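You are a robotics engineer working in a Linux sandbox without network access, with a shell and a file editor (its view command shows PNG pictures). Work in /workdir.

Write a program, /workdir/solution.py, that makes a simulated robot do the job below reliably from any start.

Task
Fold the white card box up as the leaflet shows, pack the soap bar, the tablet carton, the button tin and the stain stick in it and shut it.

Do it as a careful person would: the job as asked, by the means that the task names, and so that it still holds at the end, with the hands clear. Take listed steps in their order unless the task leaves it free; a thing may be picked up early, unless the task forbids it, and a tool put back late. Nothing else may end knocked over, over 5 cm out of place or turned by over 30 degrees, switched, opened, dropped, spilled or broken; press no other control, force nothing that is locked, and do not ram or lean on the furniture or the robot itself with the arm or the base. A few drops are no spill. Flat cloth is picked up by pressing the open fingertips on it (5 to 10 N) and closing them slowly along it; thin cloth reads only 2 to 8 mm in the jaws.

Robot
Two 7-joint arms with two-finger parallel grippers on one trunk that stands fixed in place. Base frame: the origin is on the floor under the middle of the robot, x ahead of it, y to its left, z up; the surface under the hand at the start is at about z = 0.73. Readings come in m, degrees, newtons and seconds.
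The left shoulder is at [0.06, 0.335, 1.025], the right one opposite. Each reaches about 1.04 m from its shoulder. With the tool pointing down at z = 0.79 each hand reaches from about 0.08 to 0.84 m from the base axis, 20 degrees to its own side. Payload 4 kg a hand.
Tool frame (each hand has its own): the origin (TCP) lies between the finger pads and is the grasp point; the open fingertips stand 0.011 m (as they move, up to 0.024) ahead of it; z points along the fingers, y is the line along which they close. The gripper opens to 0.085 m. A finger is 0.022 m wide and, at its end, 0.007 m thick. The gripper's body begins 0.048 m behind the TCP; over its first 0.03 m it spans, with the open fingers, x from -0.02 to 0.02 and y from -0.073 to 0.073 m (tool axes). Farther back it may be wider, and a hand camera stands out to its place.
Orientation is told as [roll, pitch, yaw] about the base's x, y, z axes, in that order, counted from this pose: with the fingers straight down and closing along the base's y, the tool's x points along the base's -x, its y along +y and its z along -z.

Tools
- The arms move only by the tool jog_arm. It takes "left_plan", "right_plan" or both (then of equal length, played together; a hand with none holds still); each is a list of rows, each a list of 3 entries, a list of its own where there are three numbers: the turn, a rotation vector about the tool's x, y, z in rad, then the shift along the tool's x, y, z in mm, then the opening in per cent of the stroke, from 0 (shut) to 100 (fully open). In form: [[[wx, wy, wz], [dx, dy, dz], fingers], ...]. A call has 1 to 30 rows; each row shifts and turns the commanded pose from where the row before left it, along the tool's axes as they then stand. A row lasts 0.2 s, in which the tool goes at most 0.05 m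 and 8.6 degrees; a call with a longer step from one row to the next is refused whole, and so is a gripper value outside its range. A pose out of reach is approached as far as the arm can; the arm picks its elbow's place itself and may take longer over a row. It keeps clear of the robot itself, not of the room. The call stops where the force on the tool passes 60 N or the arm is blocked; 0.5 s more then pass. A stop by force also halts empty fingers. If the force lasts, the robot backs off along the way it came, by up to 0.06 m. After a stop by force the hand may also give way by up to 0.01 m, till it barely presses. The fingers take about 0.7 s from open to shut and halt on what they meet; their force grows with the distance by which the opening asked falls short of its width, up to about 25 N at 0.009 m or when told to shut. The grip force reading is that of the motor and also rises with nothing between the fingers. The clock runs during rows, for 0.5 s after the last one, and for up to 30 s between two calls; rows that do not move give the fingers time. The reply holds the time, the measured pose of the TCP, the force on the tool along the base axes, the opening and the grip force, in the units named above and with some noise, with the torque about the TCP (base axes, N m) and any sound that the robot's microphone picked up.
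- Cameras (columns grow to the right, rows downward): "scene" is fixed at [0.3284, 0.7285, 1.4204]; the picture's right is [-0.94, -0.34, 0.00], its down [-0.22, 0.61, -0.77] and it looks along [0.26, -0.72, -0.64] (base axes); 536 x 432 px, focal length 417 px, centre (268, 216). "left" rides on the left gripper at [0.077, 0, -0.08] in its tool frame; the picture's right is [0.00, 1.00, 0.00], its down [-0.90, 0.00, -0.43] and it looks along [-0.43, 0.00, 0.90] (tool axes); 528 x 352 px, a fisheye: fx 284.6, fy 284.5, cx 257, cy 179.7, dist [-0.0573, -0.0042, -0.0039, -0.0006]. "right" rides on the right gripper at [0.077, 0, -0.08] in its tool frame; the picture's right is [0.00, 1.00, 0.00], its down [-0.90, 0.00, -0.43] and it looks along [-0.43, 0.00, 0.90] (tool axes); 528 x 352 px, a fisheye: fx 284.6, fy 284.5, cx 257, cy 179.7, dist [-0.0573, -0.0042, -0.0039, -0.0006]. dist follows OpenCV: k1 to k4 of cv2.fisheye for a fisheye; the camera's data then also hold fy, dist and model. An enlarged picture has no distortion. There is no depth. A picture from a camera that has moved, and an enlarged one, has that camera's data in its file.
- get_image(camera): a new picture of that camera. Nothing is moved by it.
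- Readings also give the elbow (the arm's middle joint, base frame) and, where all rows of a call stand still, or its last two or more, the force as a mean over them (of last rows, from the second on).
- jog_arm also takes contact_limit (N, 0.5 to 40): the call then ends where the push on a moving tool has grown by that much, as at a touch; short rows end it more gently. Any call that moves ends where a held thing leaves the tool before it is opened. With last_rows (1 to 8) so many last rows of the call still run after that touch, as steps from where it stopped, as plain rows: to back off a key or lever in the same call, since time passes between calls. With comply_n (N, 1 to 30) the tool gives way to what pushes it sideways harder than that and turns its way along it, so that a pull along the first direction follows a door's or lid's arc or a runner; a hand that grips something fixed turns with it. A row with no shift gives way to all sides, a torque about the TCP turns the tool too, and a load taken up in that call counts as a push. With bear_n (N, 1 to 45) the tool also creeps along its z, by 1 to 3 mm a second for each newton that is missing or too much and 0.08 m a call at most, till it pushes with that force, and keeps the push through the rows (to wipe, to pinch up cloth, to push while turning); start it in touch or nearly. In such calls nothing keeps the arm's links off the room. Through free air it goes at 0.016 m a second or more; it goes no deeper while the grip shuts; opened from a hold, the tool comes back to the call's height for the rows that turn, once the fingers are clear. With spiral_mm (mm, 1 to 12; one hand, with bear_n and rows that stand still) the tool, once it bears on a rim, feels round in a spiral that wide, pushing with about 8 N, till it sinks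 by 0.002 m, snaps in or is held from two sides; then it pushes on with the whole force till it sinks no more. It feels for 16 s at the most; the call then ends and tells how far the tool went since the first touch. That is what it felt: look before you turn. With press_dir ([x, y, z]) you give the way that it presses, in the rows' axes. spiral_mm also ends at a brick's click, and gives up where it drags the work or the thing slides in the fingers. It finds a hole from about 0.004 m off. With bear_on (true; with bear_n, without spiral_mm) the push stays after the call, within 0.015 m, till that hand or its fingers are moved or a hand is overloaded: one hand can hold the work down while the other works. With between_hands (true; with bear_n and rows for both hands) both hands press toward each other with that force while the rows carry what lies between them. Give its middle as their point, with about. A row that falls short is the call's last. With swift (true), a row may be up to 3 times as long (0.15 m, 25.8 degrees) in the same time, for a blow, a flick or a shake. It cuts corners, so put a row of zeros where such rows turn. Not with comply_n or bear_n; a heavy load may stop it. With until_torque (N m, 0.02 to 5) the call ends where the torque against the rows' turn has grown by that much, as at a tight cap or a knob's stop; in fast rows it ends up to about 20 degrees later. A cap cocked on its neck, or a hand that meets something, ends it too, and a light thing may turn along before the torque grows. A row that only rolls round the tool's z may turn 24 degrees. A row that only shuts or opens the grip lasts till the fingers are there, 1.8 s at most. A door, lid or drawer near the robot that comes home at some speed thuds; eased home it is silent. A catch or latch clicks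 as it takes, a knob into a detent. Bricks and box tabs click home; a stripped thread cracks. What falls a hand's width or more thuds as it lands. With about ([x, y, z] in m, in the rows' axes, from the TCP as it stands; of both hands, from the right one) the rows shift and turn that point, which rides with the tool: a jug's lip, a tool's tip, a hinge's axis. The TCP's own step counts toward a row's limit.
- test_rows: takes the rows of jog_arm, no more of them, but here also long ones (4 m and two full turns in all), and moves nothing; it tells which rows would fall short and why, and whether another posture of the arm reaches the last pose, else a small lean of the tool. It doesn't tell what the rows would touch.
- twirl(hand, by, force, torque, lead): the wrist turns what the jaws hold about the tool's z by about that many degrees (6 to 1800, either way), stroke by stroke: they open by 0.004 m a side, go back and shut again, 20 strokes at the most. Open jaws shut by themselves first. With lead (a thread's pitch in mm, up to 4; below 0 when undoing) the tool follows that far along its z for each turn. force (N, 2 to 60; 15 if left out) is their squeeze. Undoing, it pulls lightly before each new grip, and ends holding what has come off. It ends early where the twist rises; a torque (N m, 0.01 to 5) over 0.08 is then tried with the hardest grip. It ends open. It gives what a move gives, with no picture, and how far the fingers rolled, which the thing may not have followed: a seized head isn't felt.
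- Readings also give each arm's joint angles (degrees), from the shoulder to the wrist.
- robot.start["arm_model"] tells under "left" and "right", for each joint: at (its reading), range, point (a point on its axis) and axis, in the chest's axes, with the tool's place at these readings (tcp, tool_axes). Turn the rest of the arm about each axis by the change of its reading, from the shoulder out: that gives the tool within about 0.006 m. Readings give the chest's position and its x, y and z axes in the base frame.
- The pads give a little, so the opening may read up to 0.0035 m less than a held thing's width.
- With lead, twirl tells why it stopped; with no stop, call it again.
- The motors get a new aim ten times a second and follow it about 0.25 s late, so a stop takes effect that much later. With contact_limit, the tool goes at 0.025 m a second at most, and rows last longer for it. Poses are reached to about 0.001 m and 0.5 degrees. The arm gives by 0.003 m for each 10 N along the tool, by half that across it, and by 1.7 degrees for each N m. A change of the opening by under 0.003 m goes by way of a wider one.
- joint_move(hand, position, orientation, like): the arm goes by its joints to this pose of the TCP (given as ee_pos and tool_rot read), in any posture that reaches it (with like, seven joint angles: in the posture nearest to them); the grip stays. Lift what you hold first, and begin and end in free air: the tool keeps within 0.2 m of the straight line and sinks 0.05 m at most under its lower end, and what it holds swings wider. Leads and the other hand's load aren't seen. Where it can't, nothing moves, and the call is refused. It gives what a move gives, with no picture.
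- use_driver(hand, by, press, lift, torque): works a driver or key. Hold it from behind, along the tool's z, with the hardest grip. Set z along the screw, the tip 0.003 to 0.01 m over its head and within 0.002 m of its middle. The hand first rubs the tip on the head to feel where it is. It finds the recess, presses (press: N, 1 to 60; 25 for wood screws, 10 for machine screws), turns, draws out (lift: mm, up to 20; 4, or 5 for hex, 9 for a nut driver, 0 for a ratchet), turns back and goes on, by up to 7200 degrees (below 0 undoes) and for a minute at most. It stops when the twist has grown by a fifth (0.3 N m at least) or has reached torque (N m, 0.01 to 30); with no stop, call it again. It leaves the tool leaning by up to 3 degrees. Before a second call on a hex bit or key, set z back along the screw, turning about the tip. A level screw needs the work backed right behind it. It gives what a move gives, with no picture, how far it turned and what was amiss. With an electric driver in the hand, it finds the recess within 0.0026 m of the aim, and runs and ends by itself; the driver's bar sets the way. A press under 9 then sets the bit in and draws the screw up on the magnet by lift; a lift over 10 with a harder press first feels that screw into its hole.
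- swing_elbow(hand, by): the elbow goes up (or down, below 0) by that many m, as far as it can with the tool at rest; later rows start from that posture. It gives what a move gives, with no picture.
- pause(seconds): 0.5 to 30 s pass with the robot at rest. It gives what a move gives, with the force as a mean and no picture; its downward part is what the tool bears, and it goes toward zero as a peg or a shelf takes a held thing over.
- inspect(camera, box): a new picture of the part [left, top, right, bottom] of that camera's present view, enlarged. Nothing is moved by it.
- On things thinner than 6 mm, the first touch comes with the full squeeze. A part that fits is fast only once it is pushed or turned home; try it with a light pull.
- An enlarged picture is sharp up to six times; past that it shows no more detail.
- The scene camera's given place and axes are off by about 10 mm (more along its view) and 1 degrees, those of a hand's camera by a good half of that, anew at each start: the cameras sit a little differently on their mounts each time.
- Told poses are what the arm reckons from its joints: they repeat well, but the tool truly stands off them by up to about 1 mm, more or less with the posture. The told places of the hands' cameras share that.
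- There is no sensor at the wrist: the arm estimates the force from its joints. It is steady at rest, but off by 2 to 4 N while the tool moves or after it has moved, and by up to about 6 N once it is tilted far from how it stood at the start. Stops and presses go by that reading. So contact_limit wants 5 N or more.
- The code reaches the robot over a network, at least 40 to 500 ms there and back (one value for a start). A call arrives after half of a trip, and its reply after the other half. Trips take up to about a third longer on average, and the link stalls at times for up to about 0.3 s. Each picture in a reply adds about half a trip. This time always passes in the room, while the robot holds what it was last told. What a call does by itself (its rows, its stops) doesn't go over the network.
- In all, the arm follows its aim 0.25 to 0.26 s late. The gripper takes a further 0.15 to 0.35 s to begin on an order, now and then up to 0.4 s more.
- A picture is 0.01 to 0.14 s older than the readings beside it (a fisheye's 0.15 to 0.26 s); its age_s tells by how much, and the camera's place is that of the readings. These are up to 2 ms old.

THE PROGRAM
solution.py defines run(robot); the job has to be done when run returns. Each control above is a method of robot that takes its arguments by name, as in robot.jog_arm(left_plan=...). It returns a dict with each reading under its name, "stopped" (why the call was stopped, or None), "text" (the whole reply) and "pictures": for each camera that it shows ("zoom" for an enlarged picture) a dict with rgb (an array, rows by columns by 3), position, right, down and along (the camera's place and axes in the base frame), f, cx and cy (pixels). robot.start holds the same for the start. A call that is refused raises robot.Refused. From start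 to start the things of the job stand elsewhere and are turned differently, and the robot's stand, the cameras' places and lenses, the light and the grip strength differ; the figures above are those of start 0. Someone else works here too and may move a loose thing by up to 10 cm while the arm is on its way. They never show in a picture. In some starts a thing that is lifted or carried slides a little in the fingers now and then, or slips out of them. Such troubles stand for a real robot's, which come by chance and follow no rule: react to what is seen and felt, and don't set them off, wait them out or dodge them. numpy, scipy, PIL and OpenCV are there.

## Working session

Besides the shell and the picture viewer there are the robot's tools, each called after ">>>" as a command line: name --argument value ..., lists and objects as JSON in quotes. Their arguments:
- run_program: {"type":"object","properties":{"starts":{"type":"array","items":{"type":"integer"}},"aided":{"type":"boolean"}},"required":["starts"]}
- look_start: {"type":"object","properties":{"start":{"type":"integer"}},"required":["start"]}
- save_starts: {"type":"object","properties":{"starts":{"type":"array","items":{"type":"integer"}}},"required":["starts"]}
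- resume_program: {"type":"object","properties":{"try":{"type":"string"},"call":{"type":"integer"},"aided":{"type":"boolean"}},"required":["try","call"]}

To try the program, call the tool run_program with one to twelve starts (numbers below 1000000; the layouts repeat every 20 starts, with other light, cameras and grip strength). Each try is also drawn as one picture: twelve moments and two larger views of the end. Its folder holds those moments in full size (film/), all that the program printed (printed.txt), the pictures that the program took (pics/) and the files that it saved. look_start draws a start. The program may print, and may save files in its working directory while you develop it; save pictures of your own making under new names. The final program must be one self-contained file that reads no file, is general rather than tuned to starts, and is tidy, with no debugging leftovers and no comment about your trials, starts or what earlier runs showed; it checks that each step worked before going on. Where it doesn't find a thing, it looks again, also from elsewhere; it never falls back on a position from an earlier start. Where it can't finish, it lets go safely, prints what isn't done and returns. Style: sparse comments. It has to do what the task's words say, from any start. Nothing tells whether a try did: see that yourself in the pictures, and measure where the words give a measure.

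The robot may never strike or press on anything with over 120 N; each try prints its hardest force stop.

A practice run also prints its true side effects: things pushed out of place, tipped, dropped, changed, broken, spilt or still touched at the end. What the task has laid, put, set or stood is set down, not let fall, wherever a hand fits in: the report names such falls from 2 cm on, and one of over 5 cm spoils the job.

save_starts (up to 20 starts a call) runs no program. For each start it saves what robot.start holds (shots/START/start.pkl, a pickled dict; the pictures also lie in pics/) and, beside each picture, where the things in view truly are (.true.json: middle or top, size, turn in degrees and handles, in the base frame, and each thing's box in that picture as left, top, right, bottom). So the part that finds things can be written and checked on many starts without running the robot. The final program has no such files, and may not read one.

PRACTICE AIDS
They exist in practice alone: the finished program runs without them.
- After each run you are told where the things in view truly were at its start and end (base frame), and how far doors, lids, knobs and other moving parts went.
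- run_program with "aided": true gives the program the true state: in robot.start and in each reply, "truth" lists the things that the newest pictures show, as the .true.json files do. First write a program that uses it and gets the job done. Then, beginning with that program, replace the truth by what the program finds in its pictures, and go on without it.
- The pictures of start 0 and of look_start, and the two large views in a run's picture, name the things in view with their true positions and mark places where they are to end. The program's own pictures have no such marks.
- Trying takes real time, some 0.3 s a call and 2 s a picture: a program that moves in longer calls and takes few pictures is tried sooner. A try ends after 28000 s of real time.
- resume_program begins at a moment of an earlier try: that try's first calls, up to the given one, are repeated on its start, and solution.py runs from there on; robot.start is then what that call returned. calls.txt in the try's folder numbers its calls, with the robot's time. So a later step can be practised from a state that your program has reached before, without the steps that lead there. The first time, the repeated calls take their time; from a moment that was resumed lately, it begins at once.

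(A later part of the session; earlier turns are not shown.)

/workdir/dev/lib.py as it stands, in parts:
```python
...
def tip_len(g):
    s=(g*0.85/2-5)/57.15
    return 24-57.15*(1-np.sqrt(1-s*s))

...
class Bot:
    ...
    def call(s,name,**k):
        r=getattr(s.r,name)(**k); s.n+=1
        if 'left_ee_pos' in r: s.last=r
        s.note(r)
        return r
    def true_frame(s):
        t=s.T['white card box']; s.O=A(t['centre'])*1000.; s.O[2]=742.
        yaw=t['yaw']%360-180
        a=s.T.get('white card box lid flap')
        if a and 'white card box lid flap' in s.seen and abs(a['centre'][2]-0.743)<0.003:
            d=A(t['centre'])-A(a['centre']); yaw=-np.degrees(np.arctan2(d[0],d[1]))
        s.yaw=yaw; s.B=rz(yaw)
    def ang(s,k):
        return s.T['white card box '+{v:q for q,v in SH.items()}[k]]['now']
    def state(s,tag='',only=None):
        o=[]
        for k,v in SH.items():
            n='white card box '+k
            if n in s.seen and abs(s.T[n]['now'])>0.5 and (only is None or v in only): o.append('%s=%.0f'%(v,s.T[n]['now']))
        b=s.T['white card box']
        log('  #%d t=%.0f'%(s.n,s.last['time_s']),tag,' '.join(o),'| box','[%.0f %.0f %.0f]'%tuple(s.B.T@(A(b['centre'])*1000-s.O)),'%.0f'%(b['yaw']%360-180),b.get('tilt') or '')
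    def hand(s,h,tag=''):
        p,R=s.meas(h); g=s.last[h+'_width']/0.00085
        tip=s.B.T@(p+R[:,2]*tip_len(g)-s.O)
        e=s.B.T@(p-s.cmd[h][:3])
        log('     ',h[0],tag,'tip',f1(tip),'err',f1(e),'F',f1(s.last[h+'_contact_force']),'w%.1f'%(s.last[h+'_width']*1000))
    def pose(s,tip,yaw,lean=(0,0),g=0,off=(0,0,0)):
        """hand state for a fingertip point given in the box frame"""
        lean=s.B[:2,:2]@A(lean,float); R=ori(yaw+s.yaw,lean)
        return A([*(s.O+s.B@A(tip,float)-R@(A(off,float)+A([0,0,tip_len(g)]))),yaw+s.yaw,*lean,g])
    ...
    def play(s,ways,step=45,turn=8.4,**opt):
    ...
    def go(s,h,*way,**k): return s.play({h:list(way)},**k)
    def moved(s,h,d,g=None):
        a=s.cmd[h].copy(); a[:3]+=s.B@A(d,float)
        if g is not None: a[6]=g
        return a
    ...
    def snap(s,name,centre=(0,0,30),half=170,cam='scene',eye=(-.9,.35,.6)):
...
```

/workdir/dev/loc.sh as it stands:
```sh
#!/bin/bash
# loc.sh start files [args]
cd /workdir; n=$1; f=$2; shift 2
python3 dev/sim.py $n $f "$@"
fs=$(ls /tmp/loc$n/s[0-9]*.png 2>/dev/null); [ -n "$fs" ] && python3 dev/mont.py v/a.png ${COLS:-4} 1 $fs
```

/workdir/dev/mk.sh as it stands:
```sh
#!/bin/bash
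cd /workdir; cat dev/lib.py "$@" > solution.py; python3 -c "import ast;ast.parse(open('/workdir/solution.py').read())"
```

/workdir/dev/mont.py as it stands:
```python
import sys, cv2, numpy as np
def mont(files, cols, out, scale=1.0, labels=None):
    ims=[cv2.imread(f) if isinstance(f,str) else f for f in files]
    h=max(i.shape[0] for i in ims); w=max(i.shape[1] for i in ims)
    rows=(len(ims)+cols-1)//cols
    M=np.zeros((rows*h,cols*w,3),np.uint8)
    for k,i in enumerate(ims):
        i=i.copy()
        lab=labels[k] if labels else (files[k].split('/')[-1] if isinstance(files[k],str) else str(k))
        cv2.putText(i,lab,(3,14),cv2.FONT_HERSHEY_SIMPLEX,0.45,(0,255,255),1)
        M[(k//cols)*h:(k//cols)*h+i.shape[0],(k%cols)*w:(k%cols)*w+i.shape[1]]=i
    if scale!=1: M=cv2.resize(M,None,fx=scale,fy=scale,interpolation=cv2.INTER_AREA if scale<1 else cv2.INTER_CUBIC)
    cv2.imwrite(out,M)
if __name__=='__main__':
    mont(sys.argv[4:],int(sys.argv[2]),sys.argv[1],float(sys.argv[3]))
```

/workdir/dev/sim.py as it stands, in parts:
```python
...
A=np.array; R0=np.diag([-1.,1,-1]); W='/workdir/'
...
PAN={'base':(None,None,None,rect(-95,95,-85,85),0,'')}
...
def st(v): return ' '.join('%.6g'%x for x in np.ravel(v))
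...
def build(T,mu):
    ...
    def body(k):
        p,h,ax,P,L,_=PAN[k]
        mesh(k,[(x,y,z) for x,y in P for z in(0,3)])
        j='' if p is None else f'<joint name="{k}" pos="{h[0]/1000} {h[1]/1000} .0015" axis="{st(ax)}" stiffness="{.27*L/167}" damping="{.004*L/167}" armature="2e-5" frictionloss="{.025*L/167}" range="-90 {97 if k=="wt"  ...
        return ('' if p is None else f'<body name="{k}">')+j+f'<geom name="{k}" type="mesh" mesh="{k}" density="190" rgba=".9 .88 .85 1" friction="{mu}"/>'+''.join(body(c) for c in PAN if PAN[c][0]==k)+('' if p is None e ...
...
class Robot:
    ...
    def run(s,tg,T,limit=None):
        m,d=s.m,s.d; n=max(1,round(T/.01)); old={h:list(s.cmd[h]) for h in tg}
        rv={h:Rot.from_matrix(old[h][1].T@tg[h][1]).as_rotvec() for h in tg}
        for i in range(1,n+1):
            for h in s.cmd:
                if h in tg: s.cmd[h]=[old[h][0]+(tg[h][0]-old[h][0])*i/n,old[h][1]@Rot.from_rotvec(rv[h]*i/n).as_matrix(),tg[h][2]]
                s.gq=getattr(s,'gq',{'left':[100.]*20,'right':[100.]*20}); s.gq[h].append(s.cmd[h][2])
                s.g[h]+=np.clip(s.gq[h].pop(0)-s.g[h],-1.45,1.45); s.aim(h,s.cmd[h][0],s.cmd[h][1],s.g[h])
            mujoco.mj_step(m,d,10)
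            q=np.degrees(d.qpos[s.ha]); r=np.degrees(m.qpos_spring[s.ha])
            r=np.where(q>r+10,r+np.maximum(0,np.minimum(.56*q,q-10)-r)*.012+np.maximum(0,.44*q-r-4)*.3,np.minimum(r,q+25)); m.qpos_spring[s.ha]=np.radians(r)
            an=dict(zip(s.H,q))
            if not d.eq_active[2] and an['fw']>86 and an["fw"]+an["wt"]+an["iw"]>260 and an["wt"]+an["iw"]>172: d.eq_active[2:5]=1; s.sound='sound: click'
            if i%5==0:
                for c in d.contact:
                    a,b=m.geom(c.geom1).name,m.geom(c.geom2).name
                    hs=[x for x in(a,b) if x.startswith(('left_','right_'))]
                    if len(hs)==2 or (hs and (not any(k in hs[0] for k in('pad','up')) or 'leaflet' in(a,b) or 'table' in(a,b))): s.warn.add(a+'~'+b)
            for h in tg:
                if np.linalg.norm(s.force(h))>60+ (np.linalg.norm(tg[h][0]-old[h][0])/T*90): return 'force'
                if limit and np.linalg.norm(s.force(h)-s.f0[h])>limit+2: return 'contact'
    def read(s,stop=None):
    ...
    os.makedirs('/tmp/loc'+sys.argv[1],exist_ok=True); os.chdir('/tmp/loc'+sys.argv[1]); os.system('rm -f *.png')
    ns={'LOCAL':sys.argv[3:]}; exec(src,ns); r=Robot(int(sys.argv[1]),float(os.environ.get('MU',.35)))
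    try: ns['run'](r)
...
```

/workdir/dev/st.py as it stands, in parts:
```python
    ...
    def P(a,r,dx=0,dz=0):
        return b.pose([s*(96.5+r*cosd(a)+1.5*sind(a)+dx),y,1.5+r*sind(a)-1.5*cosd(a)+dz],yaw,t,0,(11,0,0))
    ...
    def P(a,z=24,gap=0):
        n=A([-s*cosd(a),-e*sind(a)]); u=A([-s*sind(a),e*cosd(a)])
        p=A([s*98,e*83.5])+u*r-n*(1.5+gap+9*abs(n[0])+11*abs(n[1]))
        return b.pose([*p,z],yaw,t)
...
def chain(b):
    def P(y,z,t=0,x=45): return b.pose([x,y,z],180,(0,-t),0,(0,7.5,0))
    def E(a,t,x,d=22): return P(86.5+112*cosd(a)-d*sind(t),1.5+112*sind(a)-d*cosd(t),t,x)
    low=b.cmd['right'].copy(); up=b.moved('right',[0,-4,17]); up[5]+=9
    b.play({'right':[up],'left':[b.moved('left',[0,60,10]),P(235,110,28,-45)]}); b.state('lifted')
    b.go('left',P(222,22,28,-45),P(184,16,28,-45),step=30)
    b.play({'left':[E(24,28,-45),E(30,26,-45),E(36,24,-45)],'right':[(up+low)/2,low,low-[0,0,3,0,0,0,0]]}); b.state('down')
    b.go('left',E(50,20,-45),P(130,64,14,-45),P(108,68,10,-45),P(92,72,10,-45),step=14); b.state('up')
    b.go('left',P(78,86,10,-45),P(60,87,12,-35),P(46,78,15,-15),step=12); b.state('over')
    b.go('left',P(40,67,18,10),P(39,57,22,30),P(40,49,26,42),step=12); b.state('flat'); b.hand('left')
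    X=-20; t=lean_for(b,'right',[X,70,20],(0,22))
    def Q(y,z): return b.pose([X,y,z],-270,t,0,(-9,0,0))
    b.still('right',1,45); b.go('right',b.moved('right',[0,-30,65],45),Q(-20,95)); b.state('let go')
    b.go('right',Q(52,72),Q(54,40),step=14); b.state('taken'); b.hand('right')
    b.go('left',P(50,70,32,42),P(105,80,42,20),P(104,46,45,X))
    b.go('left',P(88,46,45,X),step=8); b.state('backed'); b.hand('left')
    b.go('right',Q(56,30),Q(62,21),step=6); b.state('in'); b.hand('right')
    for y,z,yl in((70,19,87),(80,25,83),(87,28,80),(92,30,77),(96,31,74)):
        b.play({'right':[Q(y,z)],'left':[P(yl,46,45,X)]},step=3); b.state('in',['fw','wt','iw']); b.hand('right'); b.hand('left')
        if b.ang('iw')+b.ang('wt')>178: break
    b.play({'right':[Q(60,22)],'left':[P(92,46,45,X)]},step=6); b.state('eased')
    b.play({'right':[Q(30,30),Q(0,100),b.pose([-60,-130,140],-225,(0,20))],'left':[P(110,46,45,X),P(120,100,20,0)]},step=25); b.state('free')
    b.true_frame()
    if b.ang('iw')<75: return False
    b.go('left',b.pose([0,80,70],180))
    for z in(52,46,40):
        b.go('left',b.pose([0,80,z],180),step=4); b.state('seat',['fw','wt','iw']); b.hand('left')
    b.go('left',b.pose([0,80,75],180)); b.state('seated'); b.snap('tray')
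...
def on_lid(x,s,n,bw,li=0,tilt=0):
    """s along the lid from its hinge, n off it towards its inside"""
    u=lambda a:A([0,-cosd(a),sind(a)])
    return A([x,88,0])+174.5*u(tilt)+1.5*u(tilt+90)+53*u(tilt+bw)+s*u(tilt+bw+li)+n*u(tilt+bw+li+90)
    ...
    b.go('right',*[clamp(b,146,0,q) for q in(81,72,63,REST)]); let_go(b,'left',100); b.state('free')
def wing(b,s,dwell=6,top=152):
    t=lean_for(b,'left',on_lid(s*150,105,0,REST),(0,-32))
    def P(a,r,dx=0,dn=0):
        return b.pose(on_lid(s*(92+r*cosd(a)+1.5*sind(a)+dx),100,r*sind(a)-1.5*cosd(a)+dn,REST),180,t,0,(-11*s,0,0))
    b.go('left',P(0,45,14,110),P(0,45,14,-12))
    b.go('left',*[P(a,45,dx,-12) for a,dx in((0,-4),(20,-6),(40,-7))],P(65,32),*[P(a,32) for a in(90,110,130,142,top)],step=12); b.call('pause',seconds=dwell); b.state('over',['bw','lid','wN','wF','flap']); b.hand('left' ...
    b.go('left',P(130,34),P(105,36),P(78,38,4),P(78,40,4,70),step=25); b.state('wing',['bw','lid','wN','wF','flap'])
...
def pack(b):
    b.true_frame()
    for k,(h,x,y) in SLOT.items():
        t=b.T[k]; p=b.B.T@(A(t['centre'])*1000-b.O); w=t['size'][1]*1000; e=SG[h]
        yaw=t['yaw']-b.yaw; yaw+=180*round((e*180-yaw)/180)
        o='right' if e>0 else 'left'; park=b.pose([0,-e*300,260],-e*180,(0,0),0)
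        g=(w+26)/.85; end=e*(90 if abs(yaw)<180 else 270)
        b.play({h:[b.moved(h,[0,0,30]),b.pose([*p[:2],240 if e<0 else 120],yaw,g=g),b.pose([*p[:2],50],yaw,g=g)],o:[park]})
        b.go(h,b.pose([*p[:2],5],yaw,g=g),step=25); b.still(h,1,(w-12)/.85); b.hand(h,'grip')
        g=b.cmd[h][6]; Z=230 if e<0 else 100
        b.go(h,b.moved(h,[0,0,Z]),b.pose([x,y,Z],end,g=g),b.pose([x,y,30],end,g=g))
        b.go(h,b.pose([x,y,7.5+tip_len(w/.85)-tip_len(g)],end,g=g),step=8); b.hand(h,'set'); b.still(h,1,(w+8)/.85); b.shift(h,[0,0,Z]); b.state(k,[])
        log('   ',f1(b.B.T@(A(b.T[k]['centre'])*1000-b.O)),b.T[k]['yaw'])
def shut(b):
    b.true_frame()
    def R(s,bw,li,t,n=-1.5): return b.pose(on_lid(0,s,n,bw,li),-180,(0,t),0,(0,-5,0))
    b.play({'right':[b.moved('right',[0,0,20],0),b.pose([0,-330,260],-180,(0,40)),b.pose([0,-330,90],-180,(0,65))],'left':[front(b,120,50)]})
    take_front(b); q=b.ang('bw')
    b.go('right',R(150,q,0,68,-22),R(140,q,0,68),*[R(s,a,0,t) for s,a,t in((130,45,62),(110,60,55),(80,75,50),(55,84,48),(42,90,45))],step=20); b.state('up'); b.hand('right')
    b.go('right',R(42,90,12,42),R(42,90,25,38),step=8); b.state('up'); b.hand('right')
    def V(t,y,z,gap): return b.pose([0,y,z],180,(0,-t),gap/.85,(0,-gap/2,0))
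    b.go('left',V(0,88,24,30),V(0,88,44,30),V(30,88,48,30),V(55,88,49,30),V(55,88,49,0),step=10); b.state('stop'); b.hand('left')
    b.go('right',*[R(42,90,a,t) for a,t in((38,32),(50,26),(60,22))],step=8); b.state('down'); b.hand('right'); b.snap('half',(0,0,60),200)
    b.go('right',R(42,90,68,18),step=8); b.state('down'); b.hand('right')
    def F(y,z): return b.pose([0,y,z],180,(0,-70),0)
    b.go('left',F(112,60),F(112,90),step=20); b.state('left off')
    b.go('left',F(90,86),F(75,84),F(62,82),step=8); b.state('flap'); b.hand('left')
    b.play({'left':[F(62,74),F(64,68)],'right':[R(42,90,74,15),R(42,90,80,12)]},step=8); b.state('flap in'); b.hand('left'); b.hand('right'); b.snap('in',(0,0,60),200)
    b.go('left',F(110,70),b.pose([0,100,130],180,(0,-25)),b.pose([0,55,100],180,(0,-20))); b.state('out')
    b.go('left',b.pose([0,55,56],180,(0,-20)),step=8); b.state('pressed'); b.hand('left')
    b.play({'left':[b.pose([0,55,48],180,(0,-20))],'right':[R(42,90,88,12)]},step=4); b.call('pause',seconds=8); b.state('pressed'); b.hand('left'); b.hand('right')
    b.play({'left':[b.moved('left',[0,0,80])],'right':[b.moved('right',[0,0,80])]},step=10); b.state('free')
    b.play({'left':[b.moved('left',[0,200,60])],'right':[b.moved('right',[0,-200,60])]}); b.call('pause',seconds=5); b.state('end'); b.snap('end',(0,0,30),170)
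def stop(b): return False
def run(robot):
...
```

```bash
cd /workdir; python3 - <<'E'
s=open('dev/sim.py').read()
a=s.index("            r=np.where(q>r+10"); e=s.index("            an=dict(zip(s.H,q))")
s=s[:a]+'''            if not hasattr(s,'mx'): s.mx=np.zeros(len(q)); s.M0=A([.19*PAN[k][4]/167 for k in s.H]); s.jid=[m.joint(k).id for k in s.H]
            el=np.maximum(17,.47*s.mx+4); s.mx=np.maximum(s.mx,abs(q)); el=np.maximum(17,.47*s.mx+4)
            r=np.clip(r,q-el,q+el*.8); r+=np.maximum(0,np.where(q>20,.61*(q-7),-99)-r)*.01; m.qpos_spring[s.ha]=np.radians(r)
            m.jnt_stiffness[s.jid]=s.M0*(1+s.mx*.001)/np.radians(el)
'''+s[e:]
s=s.replace('frictionloss="{.025*L/167}"','frictionloss="{.004*L/167}"').replace("os.environ.get('MU',.35)","os.environ.get('MU',.5)")
open('dev/sim.py','w').write(s)
E
COLS=5 dev/loc.sh 8 dev/lib.py,dev/st.py | sed -n '/ ears /,$p' | cut -c1-170 | sed 's/sN=90 sF=90 efN=90 efF=90//; s/fw=90 wt=90 iw=90//'
```

```text
MARK ears 31
  #35 t=62 moved sN=82 sF=90 | box [0 0 0] 0 
  #39 t=69 over sN=82 sF=90 ebF=154 | box [1 0 0] 0 
  #40 t=71 ear sN=82 sF=90 ebF=89 | box [-0 0 0] 0 
  #50 t=83 over sN=82 sF=90 efF=137 ebF=89 | box [0 -1 0] 0 
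  #51 t=85 ear sN=82 sF=90 efF=79 ebF=89 | box [0 0 0] 0 
  #61 t=99 over sN=90 sF=82 efF=78 ebN=154 ebF=89 | box [-1 0 0] -0 
  #62 t=101 ear sN=90 sF=82 efF=78 ebN=89 ebF=89 | box [-0 0 0] 0 
  #72 t=113 over sN=90 sF=82 efN=147 efF=78 ebN=89 ebF=89 | box [-1 -0 0] 0 
  #73 t=115 ear sN=90 sF=82 efN=85 efF=78 ebN=89 ebF=89 | box [-0 0 0] 0 
  #73 t=115 ears sN=90 sF=82 efN=85 efF=78 ebN=89 ebF=89 | box [-0 0 0] 0 
MARK chain 73
  #74 t=118 lifted sN=88 sF=82 efN=85 efF=79 ebN=89 ebF=89 bw=4 lid=3 wF=1 | box [-0 2 21] 0 8
  #76 t=121 down sN=90 sF=82 efN=85 efF=78 ebN=89 ebF=89 fw=25 wt=10 iw=9 | box [0 -1 0] -0 
  #77 t=123 up sN=90 sF=80 efN=89 efF=87 ebN=89 ebF=89 fw=76 wt=17 iw=5 | box [0 -3 0] -0 
  #78 t=124 over sN=90 sF=83 efN=90 efF=96 ebN=89 ebF=89 fw=90 wt=40 iw=16 | box [2 -4 0] -1 
  #79 t=126 flat sN=90 sF=90 efN=90 efF=91 ebN=89 ebF=89 fw=86 wt=81 iw=30 | box [2 -2 0] -1 
      l  tip [39.7 46.2 49.8] err [-2.2 -0.5 4.1] F [-3.8 -0.9 7.0] w-0.0
  #81 t=128 let go  ebN=89 ebF=89 fw=86 wt=81 iw=30 | box [4 -1 0] -1 
   !! None ['WARN left_cou1~right_drv-1']
  #82 t=131 taken  ebN=89 ebF=89 fw=87 wt=79 iw=55 | box [4 -0 0] -1 
      r  tip [-18.5 44.0 51.0] err [0.7 -1.7 14.3] F [1.2 -2.9 24.4] w-0.0
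   !! None ['WARN left_cou1~right_drv-1']
  #84 t=133 backed  ebN=89 ebF=89 fw=85 wt=73 iw=47 | box [4 2 0] -0 
      l  tip [-20.2 96.2 40.5] err [-0.2 2.8 -0.2] F [-0.3 4.8 -0.3] w-0.0
  #85 t=134 in  ebN=89 ebF=89 fw=88 wt=77 iw=70 | box [4 2 0] -0 
      r  tip [-20.0 52.0 21.4] err [0.0 -1.7 3.7] F [0.1 -2.9 6.3] w-0.0
  #86 t=135 in fw=88 wt=76 iw=82 | box [5 3 0] -0 
      r  tip [-19.9 58.5 17.7] err [0.1 -3.1 2.0] F [0.1 -5.3 3.5] w-0.0
      l  tip [-20.2 95.1 40.6] err [-0.2 2.7 -0.1] F [-0.3 4.6 -0.1] w-0.0
  #87 t=136 in fw=89 wt=73 iw=97 | box [5 3 1] -0 1
      r  tip [-19.9 66.3 19.7] err [0.1 -5.2 -1.8] F [0.2 -8.8 -3.1] w0.0
      l  tip [-20.1 93.5 42.9] err [-0.1 5.2 2.2] F [-0.2 8.8 3.7] w-0.0
   !! None ['sound: click']
  #88 t=137 in  | box [5 3 1] 0 1
      r  tip [-19.9 71.3 22.3] err [0.1 -7.2 -2.3] F [0.1 -12.3 -3.9] w-0.0
      l  tip [-20.1 92.4 43.3] err [-0.0 7.0 2.6] F [-0.1 12.0 4.4] w-0.0
  #89 t=139 eased sN=90 sF=90 efN=91 efF=90 ebN=89 ebF=89  | box [5 2 0] 0 
  #90 t=141 free sN=90 sF=90 efN=91 efF=90 ebN=89 ebF=89  | box [5 2 0] 0 
  #92 t=144 seat  | box [0 -0 0] 0 
      l  tip [0.0 80.0 55.8] err [0.0 0.0 3.8] F [0.0 0.1 6.5] w0.0
  #93 t=145 seat  | box [0 0 0] 0 
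      l  tip [0.0 80.1 55.5] err [0.0 0.1 9.5] F [0.0 0.1 16.1] w0.0
  #94 t=145 seat  | box [0 0 0] 0 
      l  tip [0.0 80.1 55.2] err [0.0 0.1 15.2] F [0.0 0.1 25.8] w0.0
  #95 t=146 seated sN=90 sF=90 efN=91 efF=90 ebN=89 ebF=89  | box [0 0 0] 0 
  #95 t=146 tray sN=90 sF=90 efN=91 efF=90 ebN=89 ebF=89  | box [0 0 0] 0 
MARK raise_lid 95
  #100 t=153 tilted sN=90 sF=90 efN=91 efF=90 ebN=89 ebF=89  bw=-3 lid=-2 | box [0 16 49] 0 35
      l  tip [0.0 95.3 18.6] err [0.0 0.0 -0.5] F [0.0 0.0 -0.8] w9.9
  #100 t=153 tilt sN=90 sF=90 efN=91 efF=90 ebN=89 ebF=89  bw=-3 lid=-2 | box [0 16 49] 0 35
  #102 t=155 clamped sN=90 sF=90 efN=91 efF=90 ebN=89 ebF=89  bw=-5 lid=-5 | box [0 16 50] 0 35
      r  tip [0.0 -232.9 188.7] err [0.0 -0.0 -0.1] F [0.0 -0.1 -0.1] w3.0
  #104 t=160 back wall up sN=90 sF=90 efN=91 efF=90 ebN=90 ebF=90  bw=84 lid=7 | box [0 1 0] 0 
      r  tip [-0.0 -88.2 200.9] err [-0.0 -1.4 0.3] F [-0.0 -2.5 0.5] w3.0
      l  tip [0.0 84.5 19.8] err [0.0 1.5 0.0] F [0.0 2.5 0.0] w9.9
  #104 t=160 bw sN=90 sF=90 efN=91 efF=90 ebN=90 ebF=90  bw=84 lid=7 | box [0 1 0] 0 
  #107 t=164 free sN=90 sF=90 efN=91 efF=90 ebN=89 ebF=89  bw=52 lid=2 | box [0 2 0] 0 
MARK wings 107
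  #110 t=172 over bw=49 lid=5 wN=139 | box [6 1 2] -0 1
      l  tip [-77.3 -161.1 136.5] err [-1.9 2.1 1.6] F [-3.2 3.6 2.7] w-0.0
      r  tip [1.7 -205.6 161.6] err [1.7 -2.0 -0.9] F [2.9 -3.5 -1.6] w3.0
  #110 t=172 wing sN=90 sF=90 efN=91 efF=90 ebN=89 ebF=89  bw=49 lid=5 wN=139 | box [6 1 2] -0 1
  #111 t=174 wing bw=51 lid=3 wN=79 | box [4 2 1] -1 1
  #114 t=182 over bw=50 lid=5 wN=79 wF=139 | box [-4 0 1] 0 1
      l  tip [77.3 -161.0 136.3] err [1.8 2.2 1.4] F [3.0 3.8 2.4] w-0.0
      r  tip [-1.7 -205.9 161.8] err [-1.7 -2.3 -0.8] F [-2.9 -3.9 -1.3] w3.0
  #114 t=182 wing sN=90 sF=90 efN=91 efF=90 ebN=89 ebF=89  bw=50 lid=5 wN=79 wF=139 | box [-4 0 1] 0 1
  #115 t=184 wing bw=51 lid=2 wN=79 wF=80 | box [-3 2 1] 1 
  #118 t=187 held sN=90 sF=90 efN=91 efF=90 ebN=89 ebF=89  bw=53 lid=1 wN=79 wF=80 | box [0 0 1] 0 
  #121 t=189 flap sN=90 sF=90 efN=91 efF=90 ebN=89 ebF=89  bw=53 lid=2 wN=79 wF=80 | box [-0 -0 0] 0 
  #123 t=193 over sN=90 sF=90 efN=91 efF=90 ebN=89 ebF=89  bw=18 lid=-5 wN=79 wF=80 flap=119 | box [-0 -0 0] 0 
      r  tip [0.0 -290.1 61.4] err [0.0 -0.2 1.0] F [0.0 -0.4 1.6] w2.9
  #123 t=193 flap sN=90 sF=90 efN=91 efF=90 ebN=89 ebF=89  bw=18 lid=-5 wN=79 wF=80 flap=119 | box [-0 -0 0] 0 
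  #128 t=199 free sN=90 sF=90 efN=91 efF=90 ebN=89 ebF=89  bw=41 lid=-2 wN=79 wF=80 flap=66 | box [-0 -0 0] 0 
MARK pack 128
      l grip tip [161.0 248.7 -0.0] err [-0.0 -0.0 0.9] F [-0.0 -0.0 1.5] w43.9
      l set tip [35.0 37.0 7.3] err [0.0 -0.0 -0.2] F [-0.0 -0.0 -0.4] w43.9
  #135 t=208 soap bar  | box [0 -0 0] 0 
    [35.0 37.0 13.2] 90.12628325375812
      l grip tip [-26.9 312.1 -0.0] err [-0.0 -0.0 1.2] F [-0.0 -0.0 2.0] w45.9
      l set tip [-35.0 36.0 7.3] err [0.0 -0.0 -0.2] F [-0.0 -0.0 -0.4] w45.9
  #142 t=218 tablet carton  | box [0 -0 0] 0 
    [-35.0 36.0 13.3] 90.12593168588228
      r grip tip [91.5 -482.1 -0.0] err [-0.0 0.0 0.3] F [-0.0 0.0 0.6] w39.9
      r set tip [-35.0 -42.0 7.3] err [0.0 -0.0 -0.2] F [0.0 -0.0 -0.4] w39.9
  #149 t=231 button tin  | box [0 -0 0] 0 
    [-35.0 -42.5 12.2] 90.21333467183656
      r grip tip [-90.3 -397.8 1.7] err [0.0 0.0 0.3] F [0.0 0.1 0.5] w24.2
      r set tip [35.0 -41.0 7.6] err [-0.0 0.0 0.1] F [-0.0 0.0 0.2] w25.9
  #156 t=244 stain stick  | box [0 -0 0] 0 
    [35.0 -41.3 13.1] 90.05383587408188
MARK shut 156
   !! force ['WARN right_cou-1~lid']
  #161 t=254 up  ebN=90 ebF=90  bw=90 lid=-23 wN=79 wF=80 flap=66 | box [-0 7 0] 0 
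      r  tip [0.0 -127.1 148.7] err [0.0 0.0 0.0] F [0.1 -27.7 60.3] w-0.0
   !! force ['WARN right_cou-1~lid']
  #162 t=254 up  ebN=90 ebF=90  bw=90 lid=-23 wN=79 wF=80 flap=66 | box [0 7 0] 0 
      r  tip [0.0 -126.7 148.7] err [0.0 0.0 0.0] F [0.1 -27.4 60.8] w-0.0
   !! None ['WARN right_cou-1~lid']
  #163 t=257 stop sN=90 sF=90 efN=91 efF=90 ebN=90 ebF=90  bw=82 lid=-6 wN=79 wF=80 flap=66 | box [-0 1 0] 0 
      l  tip [0.0 89.0 54.3] err [0.0 1.1 5.2] F [-0.0 1.8 8.9] w0.3
   !! force []
  #164 t=260 down sN=90 sF=90 efN=91 efF=90 ebN=90 ebF=90  bw=90 lid=29 wN=79 wF=80 flap=66 | box [-0 12 0] 0 
      r  tip [0.0 -66.6 72.2] err [0.0 0.0 0.0] F [0.1 -34.7 50.1] w-0.0
  #164 t=260 half sN=90 sF=90 efN=91 efF=90 ebN=90 ebF=90  bw=90 lid=29 wN=79 wF=80 flap=66 | box [-0 12 0] 0 
   !! force []
  #165 t=261 down sN=90 sF=90 efN=91 efF=90 ebN=90 ebF=90  bw=90 lid=29 wN=79 wF=80 flap=66 | box [-0 13 0] 0 
      r  tip [0.0 -65.9 71.7] err [0.0 0.0 0.0] F [0.1 -36.3 49.7] w-0.0
   !! None ['WARN right_cou-1~lid']
  #166 t=262 left off sN=90 sF=90 efN=91 efF=90 ebN=89 ebF=89  bw=57 lid=15 wN=79 wF=80 flap=66 | box [-0 124 0] 0 
   !! None ['WARN right_cou-1~lid']
  #167 t=264 flap sN=90 sF=90 efN=91 efF=90 ebN=89 ebF=89  bw=57 lid=15 wN=79 wF=80 flap=66 | box [-0 124 0] 0 
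      l  tip [0.0 62.0 82.0] err [0.0 0.0 -0.0] F [0.0 0.0 0.0] w0.0
   !! None ['WARN right_cou-1~lid']
  #168 t=265 flap in sN=90 sF=90 efN=91 efF=90 ebN=89 ebF=89  bw=63 lid=17 wN=79 wF=80 flap=66 | box [-0 138 0] 0 
      l  tip [0.0 64.0 68.0] err [0.0 -0.0 -0.0] F [0.0 -0.0 -0.0] w-0.0
      r  tip [-0.0 -29.2 32.9] err [-0.0 21.0 -29.3] F [0.0 -0.5 -0.2] w0.0
  #168 t=265 in sN=90 sF=90 efN=91 efF=90 ebN=89 ebF=89  bw=63 lid=17 wN=79 wF=80 flap=66 | box [-0 138 0] 0 
   !! None ['WARN left_drv-1~iw right_cou-1~lid']
  #169 t=268 out sN=90 sF=90 efN=91 efF=90 ebN=89 ebF=89  bw=61 lid=16 wN=79 wF=80 flap=66 | box [0 144 0] 0 
   !! None ['WARN right_cou-1~lid']
  #170 t=269 pressed sN=90 sF=90 efN=91 efF=90 ebN=89 ebF=89  bw=61 lid=16 wN=79 wF=80 flap=66 | box [0 144 0] 0 
      l  tip [0.0 55.0 56.0] err [0.0 0.0 -0.0] F [0.0 0.0 0.0] w0.0
   !! None ['WARN right_cou-1~lid']
  #172 t=272 pressed sN=90 sF=90 efN=91 efF=90 ebN=89 ebF=89  bw=61 lid=16 wN=79 wF=80 flap=66 | box [0 145 0] 0 
      l  tip [0.0 55.0 48.0] err [0.0 -0.0 -0.0] F [0.0 0.0 0.0] w0.0
      r  tip [-0.0 -28.4 27.3] err [-0.0 21.0 -29.1] F [-0.0 -0.6 0.1] w-0.0
   !! None ['WARN left_drv1~flap right_cou-1~lid']
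  #173 t=274 free sN=90 sF=90 efN=91 efF=90 ebN=89 ebF=89  bw=61 lid=15 wN=79 wF=80 flap=62 | box [0 145 6] 0 4
   !! None ['WARN right_cou-1~flap']
  #175 t=278 end sN=90 sF=90 efN=91 efF=90 ebN=89 ebF=89  bw=46 lid=12 wN=79 wF=80 flap=66 | box [0 145 0] 0 
  #175 t=278 end sN=90 sF=90 efN=91 efF=90 ebN=89 ebF=89  bw=46 lid=12 wN=79 wF=80 flap=66 | box [0 145 0] 0 
```

```bash
cd /workdir; python3 - <<'E'
s=open('dev/st.py').read()
s=s.replace("P(39,57,22,30),P(40,49,26,42)","P(39,57,24,35),P(40,49,30,50)").replace("X=-20;","X=-32;").replace("P(50,70,32,42),P(105,80,42,20)","P(52,70,36,50),P(105,80,42,20)")
s=s.replace("def wing(b,s,dwell=6,top=152)","def wing(b,s,dwell=6,top=166)").replace("(90,110,130,142,top)","(90,110,130,145,156,top)")
s=s.replace("b.pose([*p[:2],5],yaw,g=g)","b.pose([*p[:2],5+tip_len(w/.85)-tip_len(g)],yaw,g=g)")
a=s.index('def shut(b)'); e=s.index('def stop(b)')
s=s[:a]+'''def shut(b):
    b.true_frame()
    def R(s,bw,li,t,n=-1.5): return b.pose(on_lid(0,s,n,bw,li),-180,(0,t),0,(0,-5,0))
    def H(z): return b.pose([0,80,z],180,(0,-58),0,(0,-7.5,0))
    def F(y,z): return b.pose([0,y,z],180,(0,-68),0)
    q=b.ang('bw')
    b.play({'right':[b.moved('right',[0,0,20],0),b.pose([0,-330,260],-180,(0,40)),R(150,q,0,60,-45)],'left':[b.moved('left',[0,0,0],0),H(120),H(70)]})
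    b.go('left',H(47),step=8); b.hand('left')
    b.go('right',R(140,q,0,60,-20),*[R(140,a,0,t) for a,t in((50,58),(62,54),(75,48),(88,42))],R(140,90,12,36),step=20); b.state('up'); b.hand('right')
    b.go('right',R(135,90,24,30),R(125,90,34,26),step=10); b.state('wings'); b.hand('right'); b.snap('wings',(0,-40,60),200)
    b.go('right',R(100,90,45,22),R(70,90,54,20),R(45,90,60,18),step=10); b.state('down'); b.hand('right')
    b.go('left',H(62),F(125,66),F(120,90),step=20); b.state('left off')
    b.go('right',R(42,90,66,16),R(42,90,72,15),step=8); b.state('down'); b.hand('right')
    b.go('left',F(100,88),F(84,86),F(70,84),step=8); b.state('flap'); b.hand('left')
    b.play({'left':[F(71,76),F(72,68)],'right':[R(42,90,78,14),R(42,90,84,12)]},step=8); b.state('flap in'); b.hand('left'); b.hand('right'); b.snap('in',(0,0,60),200)
    b.go('left',F(110,70),b.pose([0,100,130],180,(0,-25)),b.pose([0,55,100],180,(0,-20))); b.state('out')
    b.go('left',b.pose([0,55,56],180,(0,-20)),step=8); b.state('pressed'); b.hand('left')
    b.play({'left':[b.pose([0,55,48],180,(0,-20))],'right':[R(42,90,90,12)]},step=4); b.call('pause',seconds=8); b.state('pressed'); b.hand('left'); b.hand('right')
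    b.play({'left':[b.moved('left',[0,0,80])],'right':[b.moved('right',[0,0,80])]},step=10); b.state('free')
    b.play({'left':[b.moved('left',[0,200,60])],'right':[b.moved('right',[0,-200,60])]}); b.call('pause',seconds=5); b.state('end'); b.snap('end',(0,0,30),170)
'''+s[e:]
open('dev/st.py','w').write(s)
E
(COLS=5 dev/loc.sh 19 dev/lib.py,dev/st.py > /tmp/l19.txt &  COLS=5 dev/loc.sh 1 dev/lib.py,dev/st.py > /tmp/l1.txt; wait); for n in 19 1; do echo == $n; grep -A1 "WARN\|!!" /tmp/l$n.txt | grep -v '^--' | cut -c1-150| head -40; done;  sed -n '/MARK shut/,$p' /tmp/l1.txt | cut -c1-170 | sed 's/sN=.. sF=.. efN=.. efF=..//; s/fw=90 wt=90 iw=90//'
```

```text
== 19
   !! None ['WARN iw~left_fol1']
  #77 t=122 up sN=90 sF=80 efN=89 efF=88 ebN=89 ebF=89 fw=80 wt=6 iw=4 | box [0 -2 0] -0 
   !! None ['sound: click']
  #88 t=137 in fw=90 wt=90 iw=90 | box [6 3 1] -0 1
== 1
   !! None ['WARN iw~left_fol1']
  #77 t=123 up sN=90 sF=79 efN=89 efF=88 ebN=89 ebF=89 fw=80 wt=6 iw=4 | box [0 -2 0] -0 
   !! None ['sound: click']
  #88 t=138 in fw=90 wt=90 iw=90 | box [6 3 1] 0 1
MARK shut 156
      l  tip [-0.0 75.9 60.1] err [-0.0 -0.1 6.6] F [-0.0 -0.1 11.2] w-0.0
  #159 t=255 up  ebN=90 ebF=90  bw=89 lid=12 wN=88 wF=88 flap=66 | box [0 0 0] 0 
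      r  tip [-0.0 -63.6 188.6] err [-0.0 -0.7 -0.2] F [-0.0 -1.1 -0.3] w-0.0
  #160 t=257 wings  ebN=90 ebF=90  bw=90 lid=33 wN=88 wF=88 flap=66 | box [0 0 0] 0 
      r  tip [-0.0 -23.0 157.4] err [-0.0 -0.7 0.7] F [-0.0 -1.2 1.1] w-0.0
  #160 t=257 wings  ebN=90 ebF=90  bw=90 lid=33 wN=88 wF=88 flap=66 | box [0 0 0] 0 
  #161 t=259 down  ebN=91 ebF=92  bw=90 lid=56 wN=88 wF=88 flap=66 | box [0 0 0] 0 
      r  tip [-0.0 -53.4 79.6] err [-0.0 -0.4 2.9] F [-0.0 -0.7 4.9] w0.0
  #162 t=261 left off  ebN=91 ebF=91  bw=90 lid=57 wN=88 wF=88 flap=66 | box [0 1 0] 0 
  #163 t=262 down  ebN=90 ebF=90  bw=89 lid=67 wN=89 wF=89 flap=66 | box [0 1 0] 0 
      r  tip [-0.0 -52.0 72.0] err [-0.0 -0.2 4.3] F [-0.0 -0.4 7.4] w0.1
  #164 t=264 flap  ebN=90 ebF=90  bw=89 lid=63 wN=88 wF=88 flap=102 | box [0 0 0] 0 
      l  tip [0.0 72.1 83.3] err [0.0 2.1 -0.7] F [-0.0 3.6 -1.2] w-0.0
  #165 t=265 flap in  ebN=90 ebF=90  bw=89 lid=69 wN=89 wF=89 flap=103 | box [0 0 0] 0 
      l  tip [-0.0 74.1 66.8] err [-0.0 2.1 -1.1] F [-0.0 3.5 -1.9] w-0.0
      r  tip [-0.0 -51.9 70.0] err [-0.0 -2.2 10.6] F [-0.0 -3.7 18.0] w0.0
  #165 t=265 in  ebN=90 ebF=90  bw=89 lid=69 wN=89 wF=89 flap=103 | box [0 0 0] 0 
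  #166 t=267 out  ebN=90 ebF=90  bw=90 lid=74 wN=89 wF=89 flap=66 | box [0 -1 0] 0 
  #167 t=269 pressed  ebN=90 ebF=90  bw=90 lid=86 wN=90 wF=90 flap=41 | box [0 -2 0] 0 
      l  tip [-0.0 57.3 66.5] err [-0.0 2.2 10.5] F [-0.0 3.8 17.8] w-0.0
  #169 t=272 pressed  ebN=90 ebF=90  bw=90 lid=87 wN=90 wF=90 flap=24 | box [0 -1 0] 0 
      l  tip [-0.0 57.5 62.3] err [-0.0 2.5 14.3] F [-0.0 4.2 24.4] w-0.0
      r  tip [-0.0 -49.0 58.1] err [-0.0 0.4 3.1] F [-0.0 0.7 5.4] w-0.0
  #170 t=274 free  ebN=90 ebF=90  bw=89 lid=63 wN=88 wF=88 flap=66 | box [0 11 0] 0 
  #172 t=278 end  ebN=90 ebF=90  bw=82 lid=44 wN=88 wF=88 flap=66 | box [0 11 0] 0 
  #172 t=278 end  ebN=90 ebF=90  bw=82 lid=44 wN=88 wF=88 flap=66 | box [0 11 0] 0 
```

```bash
cd /workdir; python3 - <<'E'
s=open('dev/st.py').read()
s=s.replace("R(70,90,54,20),R(45,90,60,18),step=10)","R(70,90,54,20,0),R(50,90,60,18,1),step=10)")
s=s.replace("R(42,90,66,16),R(42,90,72,15),step=8)","R(50,90,65,16,2),R(50,90,70,15,3),step=8)")
s=s.replace("F(100,88),F(84,86),F(70,84),step=8","F(100,92),F(84,90),F(69,88),step=8")
s=s.replace("[F(71,76),F(72,68)],'right':[R(42,90,78,14),R(42,90,84,12)]","[F(70,77),F(72,66)],'right':[R(50,90,75,14,3),R(50,90,81,12,3)]")
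s=s.replace("[R(42,90,90,12)]","[R(50,90,90,12,2)]")
s=s.replace("P(130,64,14,-45),P(108,68,10,-45),P(92,72,10,-45)","P(134,66,20,-45),P(110,70,14,-45),P(92,74,10,-45)")
open('dev/st.py','w').write(s)
E
(COLS=5 dev/loc.sh 18 dev/lib.py,dev/st.py > /tmp/l18.txt &  COLS=5 dev/loc.sh 11 dev/lib.py,dev/st.py > /tmp/l11.txt; wait); for n in 18 11; do echo == $n; grep -A1 "WARN\|!!" /tmp/l$n.txt | grep -v '^--' | cut -c1-150| head -40; done;  sed -n '/ left off /,$p' /tmp/l11.txt | cut -c1-170 | sed 's/sN=.. sF=.. efN=.. efF=..//; s/fw=90 wt=90 iw=90//'
```

```text
== 18
   !! None ['sound: click']
  #88 t=137 in fw=90 wt=90 iw=90 | box [6 3 1] -0 1
   !! None ['WARN REACH-left[4]']
   !! None ['WARN REACH-left[4, 7] REACH-left[4]']
   !! None ['WARN REACH-left[4, 7]']
      l grip tip [-180.0 248.6 5.1] err [0.0 -0.0 0.1] F [0.0 -0.0 0.3] w43.9
   !! None ['WARN REACH-left[4]']
      l set tip [35.1 37.0 8.3] err [0.1 0.0 0.8] F [0.1 0.0 1.3] w43.9
== 11
   !! None ['sound: click']
  #88 t=137 in fw=90 wt=90 iw=90 | box [6 3 1] 0 1
  #162 t=262 left off  ebN=91 ebF=91  bw=89 lid=61 wN=88 wF=88 flap=66 | box [0 0 0] 0 
  #163 t=263 down  ebN=90 ebF=90  bw=89 lid=69 wN=89 wF=89 flap=66 | box [0 1 0] 0 
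      r  tip [-0.0 -44.4 72.5] err [-0.0 -1.1 5.0] F [0.0 -1.8 8.5] w0.0
  #164 t=265 flap  ebN=90 ebF=90  bw=89 lid=68 wN=89 wF=89 flap=99 | box [0 -0 0] 0 
      l  tip [-0.0 72.0 88.1] err [-0.0 3.0 0.1] F [-0.0 5.2 0.3] w-0.0
  #165 t=266 flap in  ebN=90 ebF=90  bw=90 lid=75 wN=89 wF=89 flap=99 | box [0 -1 0] 0 
      l  tip [-0.0 74.8 67.4] err [-0.0 2.8 1.3] F [-0.0 4.8 2.3] w0.0
      r  tip [-0.0 -43.9 67.3] err [-0.0 -2.4 9.0] F [0.0 -4.1 15.2] w0.0
  #165 t=266 in  ebN=90 ebF=90  bw=90 lid=75 wN=89 wF=89 flap=99 | box [0 -1 0] 0 
  #166 t=268 out  ebN=90 ebF=90  bw=90 lid=74 wN=89 wF=89 flap=66 | box [0 -1 0] 0 
  #167 t=270 pressed  ebN=90 ebF=90  bw=90 lid=86 wN=90 wF=90 flap=41 | box [0 -1 0] 0 
      l  tip [-0.0 57.5 66.4] err [-0.0 2.5 10.4] F [-0.0 4.2 17.7] w-0.0
  #169 t=273 pressed  ebN=90 ebF=90  bw=90 lid=87 wN=90 wF=90 flap=22 | box [0 0 0] 0 
      l  tip [-0.0 57.7 62.1] err [-0.0 2.7 14.1] F [-0.0 4.6 23.9] w-0.0
      r  tip [-0.0 -40.3 58.1] err [-0.0 1.0 6.6] F [-0.0 1.8 11.2] w-0.0
  #170 t=275 free  ebN=90 ebF=90  bw=89 lid=63 wN=88 wF=88 flap=66 | box [0 12 0] 0 
  #172 t=279 end  ebN=90 ebF=90  bw=82 lid=44 wN=88 wF=88 flap=66 | box [0 12 0] 0 
  #172 t=279 end  ebN=90 ebF=90  bw=82 lid=44 wN=88 wF=88 flap=66 | box [0 12 0] 0 
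```

```bash
cd /workdir; python3 - <<'E'
s=open('dev/st.py').read()
s=s.replace("F(100,92),F(84,90),F(69,88),step=8","F(100,95),F(84,93),F(67,91),step=8")
s=s.replace("[F(70,77),F(72,66)],'right':[R(50,90,75,14,3),R(50,90,81,12,3)]","[F(69,78),F(71,65),F(74,65)],'right':[R(50,90,76,14,3),R(50,90,83,12,4),R(50,90,88,12,6)]")
open('dev/st.py','w').write(s)
E
COLS=5 dev/loc.sh 11 dev/lib.py,dev/st.py > /tmp/l11.txt;  sed -n '/ left off /,$p' /tmp/l11.txt | cut -c1-170 | sed 's/sN=.. sF=.. efN=.. efF=..//; s/fw=90 wt=90 iw=90//'; dev/mk.sh dev/st.py
```

```text
  #162 t=262 left off  ebN=91 ebF=91  bw=89 lid=61 wN=88 wF=88 flap=66 | box [0 0 0] 0 
  #163 t=263 down  ebN=90 ebF=90  bw=89 lid=69 wN=89 wF=89 flap=66 | box [0 1 0] 0 
      r  tip [-0.0 -44.4 72.5] err [-0.0 -1.1 5.0] F [0.0 -1.8 8.5] w0.0
  #164 t=265 flap  ebN=90 ebF=90  bw=89 lid=68 wN=89 wF=89 flap=101 | box [0 -0 0] 0 
      l  tip [0.0 70.5 91.2] err [0.0 3.5 0.3] F [-0.0 6.0 0.4] w-0.0
  #165 t=266 flap in  ebN=90 ebF=90  bw=90 lid=78 wN=89 wF=89 flap=97 | box [0 -2 0] 0 
      l  tip [-0.0 75.3 64.7] err [-0.0 1.3 -0.3] F [-0.0 2.2 -0.6] w-0.0
      r  tip [-0.0 -44.2 65.1] err [-0.0 -3.0 15.8] F [0.0 -5.1 26.9] w0.0
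  #165 t=266 in  ebN=90 ebF=90  bw=90 lid=78 wN=89 wF=89 flap=97 | box [0 -2 0] 0 
  #166 t=268 out  ebN=90 ebF=90  bw=90 lid=78 wN=89 wF=89 flap=97 | box [0 -3 0] 0 
  #167 t=270 pressed  ebN=90 ebF=90  bw=90 lid=88 wN=90 wF=90 flap=92 | box [0 -3 0] 0 
      l  tip [-0.0 56.8 62.1] err [-0.0 1.7 6.1] F [-0.0 3.0 10.4] w-0.0
  #169 t=273 pressed  ebN=90 ebF=90  bw=90 lid=90 wN=90 wF=90 flap=90 | box [0 -2 0] 0 
      l  tip [-0.0 57.1 56.6] err [-0.0 2.1 8.6] F [-0.0 3.5 14.7] w-0.0
      r  tip [-0.0 -41.4 56.5] err [-0.0 -0.0 5.1] F [-0.0 -0.0 8.6] w-0.0
  #170 t=275 free  ebN=90 ebF=90  bw=90 lid=89 wN=90 wF=90 flap=91 | box [0 -3 0] 0 
  #172 t=279 end  ebN=89 ebF=89  bw=50 lid=52 wN=88 wF=88 flap=66 | box [0 3 0] 0 
  #172 t=279 end  ebN=89 ebF=89  bw=50 lid=52 wN=88 wF=88 flap=66 | box [0 3 0] 0 
```

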